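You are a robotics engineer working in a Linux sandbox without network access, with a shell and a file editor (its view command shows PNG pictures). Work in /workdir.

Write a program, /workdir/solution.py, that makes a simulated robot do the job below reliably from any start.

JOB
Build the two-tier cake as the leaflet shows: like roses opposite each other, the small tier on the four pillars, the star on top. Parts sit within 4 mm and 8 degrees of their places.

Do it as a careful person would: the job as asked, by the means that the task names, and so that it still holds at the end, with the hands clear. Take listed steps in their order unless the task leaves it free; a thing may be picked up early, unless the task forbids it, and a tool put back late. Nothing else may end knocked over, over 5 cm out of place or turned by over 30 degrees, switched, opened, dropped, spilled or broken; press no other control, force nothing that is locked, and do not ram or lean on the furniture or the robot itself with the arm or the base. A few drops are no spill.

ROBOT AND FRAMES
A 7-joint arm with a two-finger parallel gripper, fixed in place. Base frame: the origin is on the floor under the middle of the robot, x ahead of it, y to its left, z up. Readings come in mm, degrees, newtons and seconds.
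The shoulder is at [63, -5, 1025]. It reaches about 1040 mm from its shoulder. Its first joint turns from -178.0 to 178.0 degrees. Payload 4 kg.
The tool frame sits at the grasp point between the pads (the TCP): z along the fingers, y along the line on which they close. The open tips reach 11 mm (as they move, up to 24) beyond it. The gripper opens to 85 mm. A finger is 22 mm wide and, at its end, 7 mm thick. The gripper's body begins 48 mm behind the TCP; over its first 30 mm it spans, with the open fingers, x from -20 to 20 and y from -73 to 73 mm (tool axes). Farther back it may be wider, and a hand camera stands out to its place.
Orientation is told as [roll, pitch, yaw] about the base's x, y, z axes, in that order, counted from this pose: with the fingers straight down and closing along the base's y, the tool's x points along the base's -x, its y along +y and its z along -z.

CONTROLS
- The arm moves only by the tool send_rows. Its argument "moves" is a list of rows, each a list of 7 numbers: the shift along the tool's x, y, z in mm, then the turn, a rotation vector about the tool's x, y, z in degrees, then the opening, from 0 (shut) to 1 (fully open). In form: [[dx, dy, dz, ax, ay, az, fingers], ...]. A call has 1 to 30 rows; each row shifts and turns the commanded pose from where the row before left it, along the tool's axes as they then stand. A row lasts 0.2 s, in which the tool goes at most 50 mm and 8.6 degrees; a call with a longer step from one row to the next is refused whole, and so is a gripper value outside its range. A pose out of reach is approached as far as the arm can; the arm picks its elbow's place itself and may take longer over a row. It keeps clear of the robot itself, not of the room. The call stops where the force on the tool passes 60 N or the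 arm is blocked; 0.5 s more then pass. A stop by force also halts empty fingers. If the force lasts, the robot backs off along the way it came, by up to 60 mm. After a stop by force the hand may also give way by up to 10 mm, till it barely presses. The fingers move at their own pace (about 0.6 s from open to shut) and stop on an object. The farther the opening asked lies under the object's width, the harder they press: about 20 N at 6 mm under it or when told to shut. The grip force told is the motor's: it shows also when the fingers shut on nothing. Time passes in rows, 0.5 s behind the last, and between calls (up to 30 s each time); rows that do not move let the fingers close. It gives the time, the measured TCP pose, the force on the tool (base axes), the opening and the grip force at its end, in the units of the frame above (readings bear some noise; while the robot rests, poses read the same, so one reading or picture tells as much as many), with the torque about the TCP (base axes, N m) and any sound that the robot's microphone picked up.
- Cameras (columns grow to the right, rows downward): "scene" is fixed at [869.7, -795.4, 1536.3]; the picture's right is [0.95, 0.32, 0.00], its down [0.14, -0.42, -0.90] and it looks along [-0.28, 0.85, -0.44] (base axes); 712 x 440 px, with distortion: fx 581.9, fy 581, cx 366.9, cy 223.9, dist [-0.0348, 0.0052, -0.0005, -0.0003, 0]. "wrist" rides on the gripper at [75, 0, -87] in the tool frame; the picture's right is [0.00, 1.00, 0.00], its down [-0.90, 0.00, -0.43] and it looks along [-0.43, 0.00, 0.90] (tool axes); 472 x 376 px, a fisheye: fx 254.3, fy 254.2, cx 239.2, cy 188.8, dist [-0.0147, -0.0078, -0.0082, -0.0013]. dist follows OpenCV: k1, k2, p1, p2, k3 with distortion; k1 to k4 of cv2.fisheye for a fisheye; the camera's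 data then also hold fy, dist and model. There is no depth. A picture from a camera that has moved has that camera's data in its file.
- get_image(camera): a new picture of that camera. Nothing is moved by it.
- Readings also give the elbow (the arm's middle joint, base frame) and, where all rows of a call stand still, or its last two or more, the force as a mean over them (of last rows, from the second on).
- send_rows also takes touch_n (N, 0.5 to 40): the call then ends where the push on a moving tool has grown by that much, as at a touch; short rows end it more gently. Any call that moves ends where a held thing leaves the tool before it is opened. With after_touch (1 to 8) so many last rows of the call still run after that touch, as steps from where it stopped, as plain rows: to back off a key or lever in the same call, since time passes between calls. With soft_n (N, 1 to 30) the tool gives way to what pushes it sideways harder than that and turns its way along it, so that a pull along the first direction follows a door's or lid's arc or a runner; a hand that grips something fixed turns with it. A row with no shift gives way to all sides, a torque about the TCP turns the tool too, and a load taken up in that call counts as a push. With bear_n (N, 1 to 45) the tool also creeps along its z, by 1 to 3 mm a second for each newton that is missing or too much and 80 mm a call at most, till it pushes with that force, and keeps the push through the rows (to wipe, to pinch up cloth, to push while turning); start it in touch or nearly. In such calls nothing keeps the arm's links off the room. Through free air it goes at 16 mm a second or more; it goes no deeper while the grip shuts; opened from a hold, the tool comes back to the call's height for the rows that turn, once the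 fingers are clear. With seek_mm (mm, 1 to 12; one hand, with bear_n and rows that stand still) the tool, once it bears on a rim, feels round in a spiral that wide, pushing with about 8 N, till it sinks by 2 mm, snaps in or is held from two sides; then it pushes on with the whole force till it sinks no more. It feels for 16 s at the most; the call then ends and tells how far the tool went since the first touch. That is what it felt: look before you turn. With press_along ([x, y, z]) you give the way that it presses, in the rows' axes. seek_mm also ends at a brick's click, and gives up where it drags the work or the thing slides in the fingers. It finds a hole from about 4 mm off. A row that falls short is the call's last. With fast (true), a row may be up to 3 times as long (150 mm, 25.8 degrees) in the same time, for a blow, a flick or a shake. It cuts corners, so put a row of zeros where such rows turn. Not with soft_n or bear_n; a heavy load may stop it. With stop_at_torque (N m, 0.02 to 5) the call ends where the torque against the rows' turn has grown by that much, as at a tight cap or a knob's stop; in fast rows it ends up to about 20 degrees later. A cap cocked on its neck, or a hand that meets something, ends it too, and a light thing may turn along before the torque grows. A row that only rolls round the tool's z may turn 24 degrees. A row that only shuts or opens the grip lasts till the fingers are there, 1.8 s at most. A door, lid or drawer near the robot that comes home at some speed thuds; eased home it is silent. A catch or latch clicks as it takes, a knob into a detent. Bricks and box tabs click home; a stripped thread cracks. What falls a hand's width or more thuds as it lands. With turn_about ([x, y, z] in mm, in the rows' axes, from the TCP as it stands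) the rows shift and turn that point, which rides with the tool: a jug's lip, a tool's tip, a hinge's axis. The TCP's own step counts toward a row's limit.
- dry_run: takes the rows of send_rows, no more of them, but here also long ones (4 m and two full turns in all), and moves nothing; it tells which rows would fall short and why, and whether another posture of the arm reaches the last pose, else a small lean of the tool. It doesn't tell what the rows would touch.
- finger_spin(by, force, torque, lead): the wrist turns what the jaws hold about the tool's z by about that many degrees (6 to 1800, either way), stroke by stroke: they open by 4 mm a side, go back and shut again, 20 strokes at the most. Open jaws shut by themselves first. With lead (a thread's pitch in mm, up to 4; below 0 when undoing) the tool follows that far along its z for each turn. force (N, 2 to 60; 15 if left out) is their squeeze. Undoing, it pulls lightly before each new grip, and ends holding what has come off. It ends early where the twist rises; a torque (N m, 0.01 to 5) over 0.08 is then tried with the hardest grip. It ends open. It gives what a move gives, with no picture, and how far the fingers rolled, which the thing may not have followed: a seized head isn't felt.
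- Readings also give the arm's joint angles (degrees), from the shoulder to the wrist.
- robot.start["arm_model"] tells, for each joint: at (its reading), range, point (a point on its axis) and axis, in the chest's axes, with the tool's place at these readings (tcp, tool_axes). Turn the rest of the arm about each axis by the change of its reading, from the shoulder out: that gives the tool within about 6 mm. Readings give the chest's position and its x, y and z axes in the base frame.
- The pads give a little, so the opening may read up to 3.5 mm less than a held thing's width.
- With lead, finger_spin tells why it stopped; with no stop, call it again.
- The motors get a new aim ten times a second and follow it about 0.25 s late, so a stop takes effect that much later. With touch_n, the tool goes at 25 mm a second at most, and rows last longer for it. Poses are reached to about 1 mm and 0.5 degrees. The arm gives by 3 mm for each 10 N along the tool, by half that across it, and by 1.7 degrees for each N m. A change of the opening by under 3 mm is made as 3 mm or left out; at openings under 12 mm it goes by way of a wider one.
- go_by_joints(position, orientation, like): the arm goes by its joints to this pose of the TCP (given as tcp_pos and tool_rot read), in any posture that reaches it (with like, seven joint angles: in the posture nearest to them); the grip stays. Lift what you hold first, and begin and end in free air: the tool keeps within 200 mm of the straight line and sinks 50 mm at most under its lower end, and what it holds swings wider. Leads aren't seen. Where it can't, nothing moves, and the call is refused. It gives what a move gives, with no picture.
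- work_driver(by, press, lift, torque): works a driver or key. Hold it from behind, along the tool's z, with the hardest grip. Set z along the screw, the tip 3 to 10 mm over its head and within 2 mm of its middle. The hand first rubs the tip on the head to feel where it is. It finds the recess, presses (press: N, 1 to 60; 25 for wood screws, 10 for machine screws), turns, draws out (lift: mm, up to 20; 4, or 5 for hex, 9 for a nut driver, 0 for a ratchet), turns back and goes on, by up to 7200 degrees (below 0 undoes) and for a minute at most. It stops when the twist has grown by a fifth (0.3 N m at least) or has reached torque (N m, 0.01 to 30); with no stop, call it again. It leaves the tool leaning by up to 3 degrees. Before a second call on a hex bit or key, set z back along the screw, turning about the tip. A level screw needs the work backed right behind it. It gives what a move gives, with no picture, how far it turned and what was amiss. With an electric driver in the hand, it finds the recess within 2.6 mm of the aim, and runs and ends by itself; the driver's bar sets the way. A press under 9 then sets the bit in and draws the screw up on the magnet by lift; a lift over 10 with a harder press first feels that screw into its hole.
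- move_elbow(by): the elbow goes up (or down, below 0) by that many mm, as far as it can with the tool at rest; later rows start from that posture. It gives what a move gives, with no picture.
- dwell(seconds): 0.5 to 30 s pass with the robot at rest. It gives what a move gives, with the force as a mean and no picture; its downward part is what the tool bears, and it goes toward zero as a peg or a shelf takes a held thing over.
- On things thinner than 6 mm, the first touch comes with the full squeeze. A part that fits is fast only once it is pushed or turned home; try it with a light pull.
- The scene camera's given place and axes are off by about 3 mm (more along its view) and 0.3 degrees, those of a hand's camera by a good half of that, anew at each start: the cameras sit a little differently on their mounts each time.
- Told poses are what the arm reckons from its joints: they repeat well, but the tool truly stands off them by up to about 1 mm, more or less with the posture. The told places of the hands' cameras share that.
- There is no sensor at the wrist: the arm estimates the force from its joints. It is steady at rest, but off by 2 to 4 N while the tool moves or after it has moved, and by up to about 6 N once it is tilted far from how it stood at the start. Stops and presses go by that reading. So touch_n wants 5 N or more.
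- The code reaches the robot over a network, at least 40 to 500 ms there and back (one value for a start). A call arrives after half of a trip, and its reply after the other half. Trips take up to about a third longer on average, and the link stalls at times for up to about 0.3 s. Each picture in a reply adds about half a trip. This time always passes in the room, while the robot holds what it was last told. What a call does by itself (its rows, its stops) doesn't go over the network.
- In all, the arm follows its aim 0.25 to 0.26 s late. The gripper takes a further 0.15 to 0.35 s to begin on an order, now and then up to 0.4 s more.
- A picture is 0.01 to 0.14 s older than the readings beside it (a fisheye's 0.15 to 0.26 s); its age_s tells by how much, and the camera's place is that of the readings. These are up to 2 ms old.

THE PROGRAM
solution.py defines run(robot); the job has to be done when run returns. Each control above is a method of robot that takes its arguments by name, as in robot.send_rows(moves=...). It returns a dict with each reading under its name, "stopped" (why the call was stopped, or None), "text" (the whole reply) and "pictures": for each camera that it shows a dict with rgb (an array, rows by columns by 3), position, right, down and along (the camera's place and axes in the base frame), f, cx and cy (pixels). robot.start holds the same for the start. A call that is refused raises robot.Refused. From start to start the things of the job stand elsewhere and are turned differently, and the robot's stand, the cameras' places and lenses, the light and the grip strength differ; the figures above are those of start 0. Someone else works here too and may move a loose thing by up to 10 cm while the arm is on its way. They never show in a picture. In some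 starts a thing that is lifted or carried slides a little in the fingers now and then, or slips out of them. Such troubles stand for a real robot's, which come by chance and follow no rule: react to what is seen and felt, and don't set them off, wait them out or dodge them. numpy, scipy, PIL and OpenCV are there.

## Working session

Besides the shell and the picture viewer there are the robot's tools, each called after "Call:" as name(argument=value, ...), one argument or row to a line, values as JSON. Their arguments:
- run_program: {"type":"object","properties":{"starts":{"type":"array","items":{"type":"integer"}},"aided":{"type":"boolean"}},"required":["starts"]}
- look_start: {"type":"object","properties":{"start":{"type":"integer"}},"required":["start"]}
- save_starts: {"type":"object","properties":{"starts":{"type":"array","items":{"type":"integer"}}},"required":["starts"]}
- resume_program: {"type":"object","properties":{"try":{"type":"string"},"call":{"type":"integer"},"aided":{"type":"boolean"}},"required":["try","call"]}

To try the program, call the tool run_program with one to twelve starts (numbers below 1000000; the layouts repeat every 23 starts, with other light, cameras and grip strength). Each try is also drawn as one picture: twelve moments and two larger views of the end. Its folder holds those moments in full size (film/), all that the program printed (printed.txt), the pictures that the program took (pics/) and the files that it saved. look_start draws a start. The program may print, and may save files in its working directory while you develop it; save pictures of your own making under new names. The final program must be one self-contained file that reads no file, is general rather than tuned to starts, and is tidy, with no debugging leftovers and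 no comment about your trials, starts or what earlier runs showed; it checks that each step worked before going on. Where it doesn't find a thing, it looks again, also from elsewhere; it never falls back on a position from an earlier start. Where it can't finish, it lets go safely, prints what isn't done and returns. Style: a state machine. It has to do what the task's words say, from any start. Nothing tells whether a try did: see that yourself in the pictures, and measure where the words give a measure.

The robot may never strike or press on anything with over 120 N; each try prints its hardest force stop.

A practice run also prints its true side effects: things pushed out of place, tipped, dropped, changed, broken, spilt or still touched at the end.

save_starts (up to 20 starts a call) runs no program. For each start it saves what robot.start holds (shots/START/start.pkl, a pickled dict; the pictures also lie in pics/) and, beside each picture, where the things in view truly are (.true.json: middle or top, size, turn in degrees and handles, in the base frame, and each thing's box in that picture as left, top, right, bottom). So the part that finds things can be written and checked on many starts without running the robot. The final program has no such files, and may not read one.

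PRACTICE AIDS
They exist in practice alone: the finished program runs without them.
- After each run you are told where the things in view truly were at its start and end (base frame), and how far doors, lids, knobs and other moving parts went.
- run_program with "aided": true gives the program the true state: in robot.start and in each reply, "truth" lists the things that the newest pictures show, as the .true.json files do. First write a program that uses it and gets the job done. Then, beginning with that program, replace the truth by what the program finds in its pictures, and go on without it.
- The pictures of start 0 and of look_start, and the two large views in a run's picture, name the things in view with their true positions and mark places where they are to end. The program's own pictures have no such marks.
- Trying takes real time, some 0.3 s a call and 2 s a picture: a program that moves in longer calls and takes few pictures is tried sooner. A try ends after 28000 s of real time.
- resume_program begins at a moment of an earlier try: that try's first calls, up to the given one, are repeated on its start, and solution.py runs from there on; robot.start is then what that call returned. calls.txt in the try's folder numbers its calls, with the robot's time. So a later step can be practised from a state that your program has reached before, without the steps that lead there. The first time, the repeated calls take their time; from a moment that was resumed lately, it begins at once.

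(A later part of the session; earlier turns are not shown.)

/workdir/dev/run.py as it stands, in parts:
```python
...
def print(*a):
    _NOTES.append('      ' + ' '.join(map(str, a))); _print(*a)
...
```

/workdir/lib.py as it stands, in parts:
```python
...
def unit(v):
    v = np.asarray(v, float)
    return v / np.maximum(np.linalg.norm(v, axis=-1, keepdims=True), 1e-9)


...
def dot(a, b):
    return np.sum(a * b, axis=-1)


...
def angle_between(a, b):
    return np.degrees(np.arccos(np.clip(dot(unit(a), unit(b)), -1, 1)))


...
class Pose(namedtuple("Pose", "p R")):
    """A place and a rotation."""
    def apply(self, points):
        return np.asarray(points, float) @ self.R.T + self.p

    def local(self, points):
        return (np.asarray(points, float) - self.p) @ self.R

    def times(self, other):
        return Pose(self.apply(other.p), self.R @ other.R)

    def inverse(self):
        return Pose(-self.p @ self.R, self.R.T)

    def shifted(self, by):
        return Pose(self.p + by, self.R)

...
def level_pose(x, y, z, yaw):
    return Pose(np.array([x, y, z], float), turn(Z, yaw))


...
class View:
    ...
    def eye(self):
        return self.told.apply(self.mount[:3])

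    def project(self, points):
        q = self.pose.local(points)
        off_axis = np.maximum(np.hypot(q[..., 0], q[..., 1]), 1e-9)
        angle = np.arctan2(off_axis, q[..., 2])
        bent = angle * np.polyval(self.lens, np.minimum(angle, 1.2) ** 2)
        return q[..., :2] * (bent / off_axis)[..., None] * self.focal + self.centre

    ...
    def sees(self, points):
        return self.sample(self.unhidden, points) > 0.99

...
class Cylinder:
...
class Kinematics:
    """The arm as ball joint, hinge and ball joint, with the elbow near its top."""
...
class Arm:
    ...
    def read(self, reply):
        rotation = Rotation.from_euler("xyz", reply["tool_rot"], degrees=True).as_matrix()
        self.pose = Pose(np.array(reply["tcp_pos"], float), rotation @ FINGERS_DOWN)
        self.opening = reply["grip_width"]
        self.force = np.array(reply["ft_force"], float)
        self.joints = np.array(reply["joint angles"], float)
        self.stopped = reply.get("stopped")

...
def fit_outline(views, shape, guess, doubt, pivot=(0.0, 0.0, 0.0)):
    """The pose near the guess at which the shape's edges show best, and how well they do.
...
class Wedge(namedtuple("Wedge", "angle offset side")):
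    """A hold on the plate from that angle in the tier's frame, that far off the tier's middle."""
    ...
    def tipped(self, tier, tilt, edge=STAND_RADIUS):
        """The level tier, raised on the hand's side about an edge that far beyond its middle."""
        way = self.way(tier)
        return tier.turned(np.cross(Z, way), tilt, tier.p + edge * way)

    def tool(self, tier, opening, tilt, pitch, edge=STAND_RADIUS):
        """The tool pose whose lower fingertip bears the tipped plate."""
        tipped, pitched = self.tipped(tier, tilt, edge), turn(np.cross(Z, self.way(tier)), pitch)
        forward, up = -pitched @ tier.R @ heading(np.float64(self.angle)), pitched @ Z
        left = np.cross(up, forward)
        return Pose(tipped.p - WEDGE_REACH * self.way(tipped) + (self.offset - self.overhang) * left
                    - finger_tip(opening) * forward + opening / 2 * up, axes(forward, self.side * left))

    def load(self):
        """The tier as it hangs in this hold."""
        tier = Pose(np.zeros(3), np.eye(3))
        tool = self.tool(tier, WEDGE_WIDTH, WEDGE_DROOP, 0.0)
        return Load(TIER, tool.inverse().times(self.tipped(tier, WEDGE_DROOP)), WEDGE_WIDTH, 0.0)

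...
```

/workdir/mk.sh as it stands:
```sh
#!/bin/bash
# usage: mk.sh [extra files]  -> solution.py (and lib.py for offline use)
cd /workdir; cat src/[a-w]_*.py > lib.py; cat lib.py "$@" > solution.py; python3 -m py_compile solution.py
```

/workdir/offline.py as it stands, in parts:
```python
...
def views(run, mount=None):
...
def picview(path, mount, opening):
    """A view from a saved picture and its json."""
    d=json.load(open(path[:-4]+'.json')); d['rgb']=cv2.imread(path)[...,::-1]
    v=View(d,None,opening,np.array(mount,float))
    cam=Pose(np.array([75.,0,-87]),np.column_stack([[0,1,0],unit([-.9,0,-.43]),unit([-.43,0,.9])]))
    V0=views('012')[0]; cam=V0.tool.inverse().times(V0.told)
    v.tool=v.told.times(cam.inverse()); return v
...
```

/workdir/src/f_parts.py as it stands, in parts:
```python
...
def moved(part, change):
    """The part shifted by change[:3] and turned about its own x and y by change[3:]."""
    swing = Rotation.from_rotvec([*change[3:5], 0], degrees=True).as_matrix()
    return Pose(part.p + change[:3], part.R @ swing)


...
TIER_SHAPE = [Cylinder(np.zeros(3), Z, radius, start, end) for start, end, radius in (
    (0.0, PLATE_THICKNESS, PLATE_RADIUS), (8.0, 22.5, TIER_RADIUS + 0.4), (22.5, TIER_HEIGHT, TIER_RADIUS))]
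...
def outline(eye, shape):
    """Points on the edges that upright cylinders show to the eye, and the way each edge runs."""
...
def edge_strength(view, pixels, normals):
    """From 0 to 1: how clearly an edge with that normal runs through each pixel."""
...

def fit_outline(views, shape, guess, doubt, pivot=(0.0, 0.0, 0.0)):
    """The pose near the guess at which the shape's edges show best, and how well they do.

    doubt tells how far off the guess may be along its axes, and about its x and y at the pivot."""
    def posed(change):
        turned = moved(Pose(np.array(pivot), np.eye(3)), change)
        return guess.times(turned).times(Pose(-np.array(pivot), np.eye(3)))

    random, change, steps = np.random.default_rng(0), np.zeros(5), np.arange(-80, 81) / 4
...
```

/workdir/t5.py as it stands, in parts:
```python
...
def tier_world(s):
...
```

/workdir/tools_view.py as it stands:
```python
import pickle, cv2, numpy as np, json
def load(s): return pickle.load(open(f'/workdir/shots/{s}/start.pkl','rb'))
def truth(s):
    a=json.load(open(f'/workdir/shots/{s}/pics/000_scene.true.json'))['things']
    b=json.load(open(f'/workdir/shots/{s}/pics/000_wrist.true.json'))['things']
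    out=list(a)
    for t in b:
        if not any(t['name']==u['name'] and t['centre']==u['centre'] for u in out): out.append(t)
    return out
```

View /workdir/v/a.png

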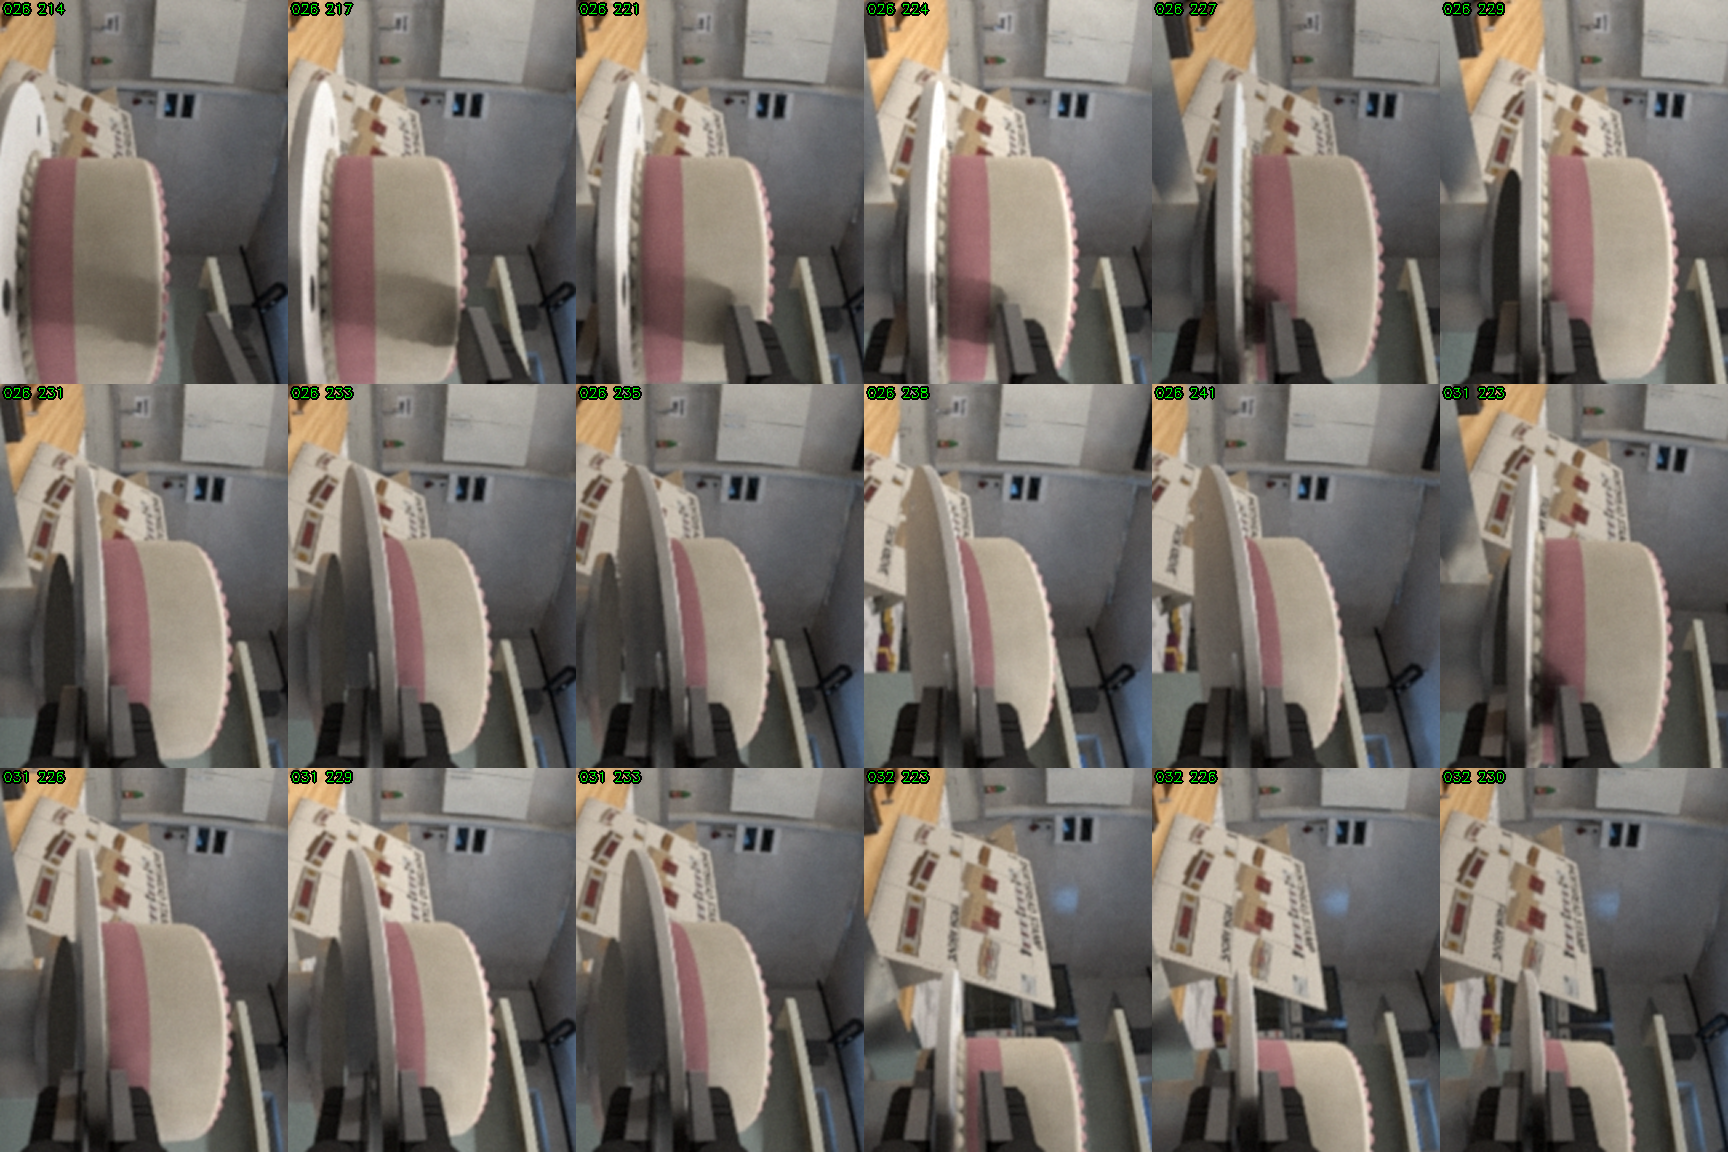

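```bash
cd /workdir && cat > t15.py <<'E'
from offline import *
M=[-0.196, 1.07, -0.896, -0.172, 0.257, -0.063]
def shape(k): return [Cylinder(np.zeros(3), Z, r, a*k, b*k) for a,b,r in ((0,4,82),(8,22.5,50.4),(22.5,52,50))]
def best(v,g):
    r=[(fit_outline([v],shape(k),g,[3,3,2,3,3]),k) for k in np.arange(0.74,1.05,0.03)]
    (p,s),k=max(r,key=lambda x:x[0][1]); return 'scale %.2f score %.2f'%(k,s),p.p,'tilt %.1f'%angle_between(p.axis,Z)
tier=level_pose(259.5,503.5,895.5,-45); w=Wedge(330,0,1)
f=sorted(glob.glob('runs/026_start0/pics/*wrist.png'))[-11:]
for x,op,t,g in zip(f,(65,50,36,25,13,6.6,6.6,8.6,9.4,9.4,9.4),(0,2,3,4,6,7,8,11,11,11,11),(0,0,.7,.8,.8,.8,.9,7.4,8.2,8.8,9.2)):
    v=picview(x,M,op); print(x[-13:-10],g,*best(v,w.tipped(tier,t).shifted((32 if g>8.5 else 0)*Z)))
f=sorted(glob.glob('runs/031_start0/pics/*wrist.png'))
for x,op,t,g in zip(f,(13,6.6,8.6,9,9.8),(5,8,10,13,15),(.8,.7,5.2,6.6,10)):
    v=picview(x,M,op); print(x[-13:-10],g,*best(v,w.tipped(tier,t).shifted((22 if g>8.5 else 0)*Z)))
v=picview(f[-1],M,24); print('out',*best(v,level_pose(473.5,373.5,981,-41)))
V=views('012'); print(*best(V[62],level_pose(474,379,996,0)))
E
python3 t15.py; ls runs/026*/ ; grep -rn "dent\|squash" runs/0[0-3]*/printed.txt | head
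```

```text
214 0 scale 0.98 score 0.54 [260.3 503.8 896.6] tilt 0.7
217 0 scale 1.01 score 0.54 [260.4 504.2 897.8] tilt 1.4
221 0.7 scale 1.01 score 0.53 [260.3 504.9 898.6] tilt 2.5
224 0.8 scale 0.98 score 0.53 [260.2 504.7 900.1] tilt 3.3
227 0.8 scale 0.98 score 0.52 [260.2 504.5 901.3] tilt 5.0
229 0.8 scale 1.04 score 0.56 [259.4 510.1 901.3] tilt 6.7
231 0.9 scale 1.01 score 0.52 [259.8 506.4 902.1] tilt 8.1
233 7.4 scale 0.86 score 0.54 [259.7 506.4 903.9] tilt 9.4
235 8.2 scale 0.80 score 0.54 [259.8 506.  906.3] tilt 9.7
238 8.8 scale 0.80 score 0.56 [259.6 506.9 936.7] tilt 9.6
241 9.2 scale 0.80 score 0.56 [259.6 506.7 936.4] tilt 9.7
223 0.8 scale 1.04 score 0.51 [259.7 503.5 896.6] tilt 8.1
226 0.7 scale 1.01 score 0.53 [260.4 505.4 901.5] tilt 8.1
229 5.2 scale 0.89 score 0.56 [259.7 506.3 903.2] tilt 9.2
233 6.6 scale 0.83 score 0.53 [259.8 507.1 904.9] tilt 11.1
235 10 scale 0.77 score 0.56 [259.  506.4 927.7] tilt 13.9
out scale 1.01 score 0.50 [474.5 373.4 981.7] tilt 0.8
scale 0.74 score 0.54 [474.6 381.9 998.9] tilt 1.0
calls.txt
film
film.png
pics
printed.txt
solution.py
```

```bash
cd /workdir && python3 - <<'E'
s=open('src/f_parts.py').read()
a=s.index('def fit_outline'); 
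s=s[:a]+'''def fit_outline(views, shape, guess, doubt, pinch=None):
    """The pose near the guess at which the shape's edges show best, and how well they do.

    doubt tells how far off the guess may be along its axes and about its x and y. pinch is the
    pose of a tool that holds the thing: a soft thing gives along its y, and turns in it."""
    pivot = Pose(np.zeros(3) if pinch is None else guess.local(pinch.apply(24 * Z)), np.eye(3))
    doubt = np.r_[doubt, 1e-3 if pinch is None else 8.0]

    def posed(change):
        return guess.times(moved(pivot, change)).times(pivot.inverse())

    def placed(points, change):
        points = posed(change).apply(points)
        if pinch is None:
            return points
        if MODE == 1:
            return posed(change).apply((posed(change).local(points) - 2 * Z) * [1, 1, 0.8 + change[5] / 100] + 2 * Z)
        return pinch.apply(pinch.local(points) * [1, 0.8 + change[5] / 100, 1])

    random, change, steps = np.random.default_rng(0), np.zeros(6), np.arange(-80, 81) / 4
    for spread in (1.0, 0.5, 0.2):
        strengths, slopes = [], []
        for view in views:
            points, ways = outline(posed(change).local(view.eye), shape)
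            shown = view.sees(placed(points, change))
            points, ways = points[shown], ways[shown]
            if len(points) < 20:
                continue
            pixels = view.project(placed(points, change))
            normals = unit(view.project(placed(points + 0.1 * ways, change)) - pixels)[:, ::-1] * [1, -1]
            strengths.append(edge_strength(view, pixels[:, None] + steps[:, None] * normals[:, None], normals))
            slopes.append(np.column_stack([dot(view.project(placed(points, change + step)) - pixels, normals)
                                           for step in np.eye(6) * 0.1]) / 0.1)
        if not strengths:
            return guess, 0.0
        strengths, slopes, centre = np.vstack(strengths), np.vstack(slopes), change
        trials = np.vstack([centre, centre + spread * doubt * random.normal(size=(12000, 6))])
        for _ in range(12):
            columns = np.clip(((trials - centre) @ slopes.T - steps[0]) * 4, 0, len(steps) - 1).round()
            scores = strengths[np.arange(len(slopes)), columns.astype(int)].mean(1)
            order = np.argsort(0.003 * ((trials / doubt) ** 2).sum(1) - scores)
            change, score, best = trials[order[0]], scores[order[0]], trials[order[:60]]
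            mates = random.integers(len(best), size=(3, 1200))
            trials = np.vstack([best, best[mates[0]] + 0.4 * (best[mates[1]] - best[mates[2]])])
    LAST[:] = change
    return posed(change), score
MODE = 0
LAST = np.zeros(6)
'''
open('src/f_parts.py','w').write(s)
E
./mk.sh && cat > t15.py <<'E'
from offline import *
M=[-0.196, 1.07, -0.896, -0.172, 0.257, -0.063]
for run,ks,ang,off,op in (('026',(-3,-2,-1),330,0,9.4),('031',(4,5,6,7),330,0,9.8),('032',(4,5,6,7),329,49,6.2)):
    f=sorted(glob.glob('runs/%s_start0/pics/*wrist.png'%run))
    for k in ks:
        v=picview(f[k],M,op); w=Wedge(ang,off,1); g=v.tool.times(w.load().hold); o=[]
        for lib.MODE in (0,1):
            p,s=fit_outline([v],TIER_SHAPE,g,[3,3,1.5,4,4],v.tool); o+=[p.apply(26*Z)-[3.5,.5,1],'tilt %.1f sc %.2f k %.2f |'%(angle_between(p.axis,Z),s,.8+lib.LAST[5]/100)]
        print(run,k,*o)
f=sorted(glob.glob('runs/032_start0/pics/*wrist.png')); v=picview(f[-1],M,24)
def shape(k): return [Cylinder(np.zeros(3), Z, r, a*k, b*k) for a,b,r in ((0,4,82),(8,22.5,50.4),(22.5,52,50))]
for k in np.arange(.88,1.06,.02): p,s=fit_outline([v],shape(k),level_pose(476,376,986,0),[3,3,3,4,4]); print('%.2f %.2f'%(k,s),p.p,angle_between(p.axis,Z).round(1))
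E
python3 t15.py; cat runs/032*/printed.txt
```

```text
026 -3 [254.6 511.1 927.4] tilt 12.3 sc 0.55 k 0.82 | [254.3 510.7 930.4] tilt 9.9 sc 0.54 k 0.81 |
026 -2 [254.6 510.6 957.8] tilt 12.1 sc 0.56 k 0.81 | [254.4 510.3 961. ] tilt 9.6 sc 0.55 k 0.80 |
026 -1 [254.6 510.  957.4] tilt 12.4 sc 0.56 k 0.81 | [254.2 509.8 960.8] tilt 9.6 sc 0.54 k 0.79 |
031 4 [254.2 512.5 947.3] tilt 17.2 sc 0.58 k 0.81 | [254.  512.1 951.4] tilt 14.0 sc 0.55 k 0.78 |
031 5 [ 470.9  383.1 1039.5] tilt 17.1 sc 0.54 k 0.81 | [ 470.9  382.1 1043.6] tilt 13.9 sc 0.51 k 0.79 |
031 6 [ 469.9  383.4 1024.2] tilt 17.2 sc 0.52 k 0.81 | [ 469.8  383.2 1028.3] tilt 13.9 sc 0.49 k 0.78 |
031 7 [ 469.7  383.1 1019.2] tilt 16.9 sc 0.51 k 0.81 | [ 469.8  383.  1023.4] tilt 13.6 sc 0.49 k 0.78 |
032 4 [261.  509.2 958.9] tilt 8.2 sc 0.54 k 0.81 | [260.8 507.5 960.9] tilt 6.6 sc 0.52 k 0.80 |
032 5 [ 477.1  381.3 1049.1] tilt 8.3 sc 0.54 k 0.81 | [ 477.2  381.  1050.7] tilt 6.9 sc 0.53 k 0.81 |
032 6 [ 477.1  380.8 1033.5] tilt 8.3 sc 0.54 k 0.82 | [ 476.9  379.5 1035.3] tilt 6.8 sc 0.52 k 0.80 |
032 7 [ 476.9  380.4 1029.8] tilt 8.3 sc 0.52 k 0.81 | [ 477.1  379.3 1031.5] tilt 6.8 sc 0.52 k 0.79 |
0.88 0.48 [474.9 375.4 989.5] 6.4
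0.90 0.48 [475.4 376.8 989.4] 6.4
0.92 0.47 [475.  372.8 989.5] 6.2
0.94 0.48 [475.  374.9 989.3] 6.3
0.96 0.50 [475.3 375.6 989.2] 6.3
0.98 0.49 [476.  377.1 989. ] 6.3
1.00 0.49 [475.7 376.9 988.6] 6.8
1.02 0.48 [476.  377.2 988.5] 6.8
1.04 0.46 [476.2 377.5 988.4] 7.2
1.06 0.45 [476.7 378.7 988.1] 7.3
True True
(13.0, 6.5, 7.0) w 13.3 g 1.1 Fz -2.1 None [([259.0, 506.0, 925.0], -44.0, 6)]
(6.5, 10.0, 4.0) w 6.6 g 0.9 Fz -2.5 None [([260.0, 508.0, 927.0], -44.0, 8)]
(6.5, 12.5, 0.0) w 6.2 g 10.5 Fz -1.0 None [([261.0, 509.0, 931.0], -44.0, 8)]
(6.5, 15.0, 0.0) w 6.2 g 10.6 Fz -5.6 None [([261.0, 510.0, 935.0], -44.0, 8)]
up w 6.2 g 11.1 Fz -5.6 None [([261.0, 509.0, 961.0], -44.0, 7)]
model [261.1 509.8 954.8]
True
hover w 6.2 g 10.9 Fz -2.7 None [([478.0, 382.0, 1051.0], -40.0, 7)]
model [ 477.4  381.3 1045.1]
10 w 6.2 g 11.0 Fz -2.5 None [([478.0, 382.0, 1035.0], -40.0, 7)]
5 w 6.2 g 10.4 Fz -2.6 None [([478.0, 382.0, 1031.0], -40.0, 7)]
0 w 6.2 g 10.8 Fz -2.6 None [([478.0, 382.0, 1026.0], -40.0, 7)]
(6.5, 8.0, 0.0) w 5.1 g 9.1 Fz -3.8 None [([476.0, 379.0, 1019.0], -40.0, 3)]
(14.0, 4.0, 0.0) w 14.4 g 0.7 Fz -2.5 None [([471.0, 379.0, 1013.0], -38.0, 7)]
(24.0, -1.2, 0.0) w 24.6 g 0.1 Fz -1.9 None [([471.0, 379.0, 1012.0], -39.0, 7)]
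out w 24.6 g 0.0 Fz -1.8 None [([471.0, 379.0, 1012.0], -39.0, 7)]
```

```bash
cd /workdir && cat runs/030*/printed.txt | cut -c1-230; python3 - <<'E'
from t5 import *
st=load(0); print(st['arm_model']['range']); K=Kinematics(st); print(K.upper,K.fore,K.hand,K.shoulder)
for s in range(23):
    P,B,cake,tier=tier_world(s); print(s,tier.p[:2],cake.p[:2],round(cake.yaw),B.local(P.kinematics.shoulder),B.local(cake.p)[:2])
E
```

```text
ok 4.0 [ 153.7  162.  1193.1] [ 59.3 -19.9  -0.2  95.    0.   99.9  90.6] None
ok 6.2 [  75.1   26.7 1237.4] [ 59.7 -50.    0.4  95.    0.  110.   90.8] None
ok 11.6 [  30.2    7.6 1237.2] [164.4 -50.1   0.3  95.    0.  110.   91. ] None
ok 13.9 [-162.7   48.1 1177.3] [162.4 -14.9  -3.2  94.9  -1.   95.   92.3] None
ok 18.4 [-186.3  362.6 1019.2] [165.   24.3  15.9 100.1  41.5  71.4  19.1] None
ok 22.7 [  36.9  429.8 1097.1] [163.7  42.8  42.5 111.1  62.   77.  -51.3] None
230 every row is in reach
245 every row is in reach
260 every row is in reach
275 every row is in reach
True [160.   49.5  39.9 100.9  55.3  82.1 -44.5]
205 row 8, 9, 10 (row 8: the arm would meet the robot's body; short by 27.0 mm and 5.0 degrees; another posture of the arm reaches the last pose)
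215 every row is in reach
225 every row is in reach
235 every row is in reach
245 row 7, 8, 9, 10 (row 7: the arm would meet the robot's body; short by 12.0 mm and 0.0 degrees; no clear posture reaches the last pose from here; it does with the tool turned by [4.0, -10.0, -11.0] deg
True [151.8  47.5  51.2 125.   57.5  66.7 -56.6]
True [148.3  58.2  45.4 125.   54.   61.1 -64.7]
[[-175.0, 175.0], [-126.0, 126.0], [-175.0, 175.0], [2.0, 145.0], [-175.0, 175.0], [-117.0, 117.0], [-175.0, 175.0]]
420.8004396385537 314.4539075921939 309.5038933519254 [  60.1   -0.1 1024.7]
0 [255.5 502.5] [472. 375.] -41 [-323.7 -493.6  174.7] [-297.7   62.9]
1 [113.5 573.5] [304. 404.] -45 [-173.3 -443.4  174.7] [-286.4   14.8]
2 [184.5 572.5] [392. 418.] -50 [-224.1 -492.6  174.8] [-285.    37.5]
3 [149.5 537.5] [329. 367.] -49 [-224.2 -443.6  174.9] [-293.4    6.4]
4 [219.5 396.5] [459. 266.] -47 [-373.5 -393.2  174.8] [-279.3   77.1]
5 [113.5 502.5] [317. 351.] -39 [-223.6 -393.3  174.8] [-289.9   36.8]
6 [255.5 502.5] [457. 378.] -41 [-323.9 -493.6  174.9] [-310.4   54.4]
7 [184.5 431.5] [391. 284.] -38 [-323.8 -393.2  174.9] [-290.6   41.7]
8 [219.5 396.5] [412. 223.] -45 [-373.4 -393.2  174.7] [-282.1   13.4]
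9 [149.5 466.5] [376. 343.] -51 [-274.4 -393.   174.9] [-293.4   72.8]
10 [113.5 573.5] [343. 456.] -44 [-173.5 -443.3  174.8] [-295.6   79.2]
11 [ 78.5 466.5] [285. 339.] -43 [-224.2 -342.9  174.7] [-304.8   55.9]
12 [255.5 502.5] [478. 390.] -44 [-323.9 -493.6  174.8] [-304.1   77.8]
13 [184.5 502.5] [383. 329.] -38 [-273.7 -443.4  174.9] [-277.9   17.7]
14 [149.5 467.5] [342. 333.] -48 [-273.6 -393.8  174.8] [-309.7   41. ]
15 [149.5 466.5] [366. 335.] -32 [-274.4 -393.3  175. ] [-294.9   60.1]
16 [219.5 466.5] [447. 332.] -42 [-323.7 -442.5  174.7] [-285.    65.8]
17 [184.5 573.5] [381. 440.] -50 [-223.5 -493.5  174.7] [-307.6   44.5]
18 [219.5 466.5] [426. 338.] -44 [-323.6 -442.6  174.8] [-304.1   55.2]
19 [113.5 431.5] [316. 309.] -42 [-273.8 -343.1  175. ] [-311.1   56.6]
20 [113.5 502.5] [324. 388.] -42 [-223.3 -393.2  174.9] [-311.1   67.9]
21 [255.5 502.5] [482. 386.] -48 [-323.9 -493.7  174.9] [-298.4   77.8]
22 [255.5 502.5] [464. 359.] -58 [-323.6 -493.5  175. ] [-292.   46.]
```

```bash
cd /workdir && ls runs/030*/film | head -20; ls start0/pics
```

```text
00_0s.png
01_6s.png
02_6s.png
03_12s.png
04_12s.png
05_18s.png
06_18s.png
07_24s.png
08_24s.png
09_30s.png
10_30s.png
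11_30s.png
000_scene.json
000_scene.png
000_wrist.json
000_wrist.png
```

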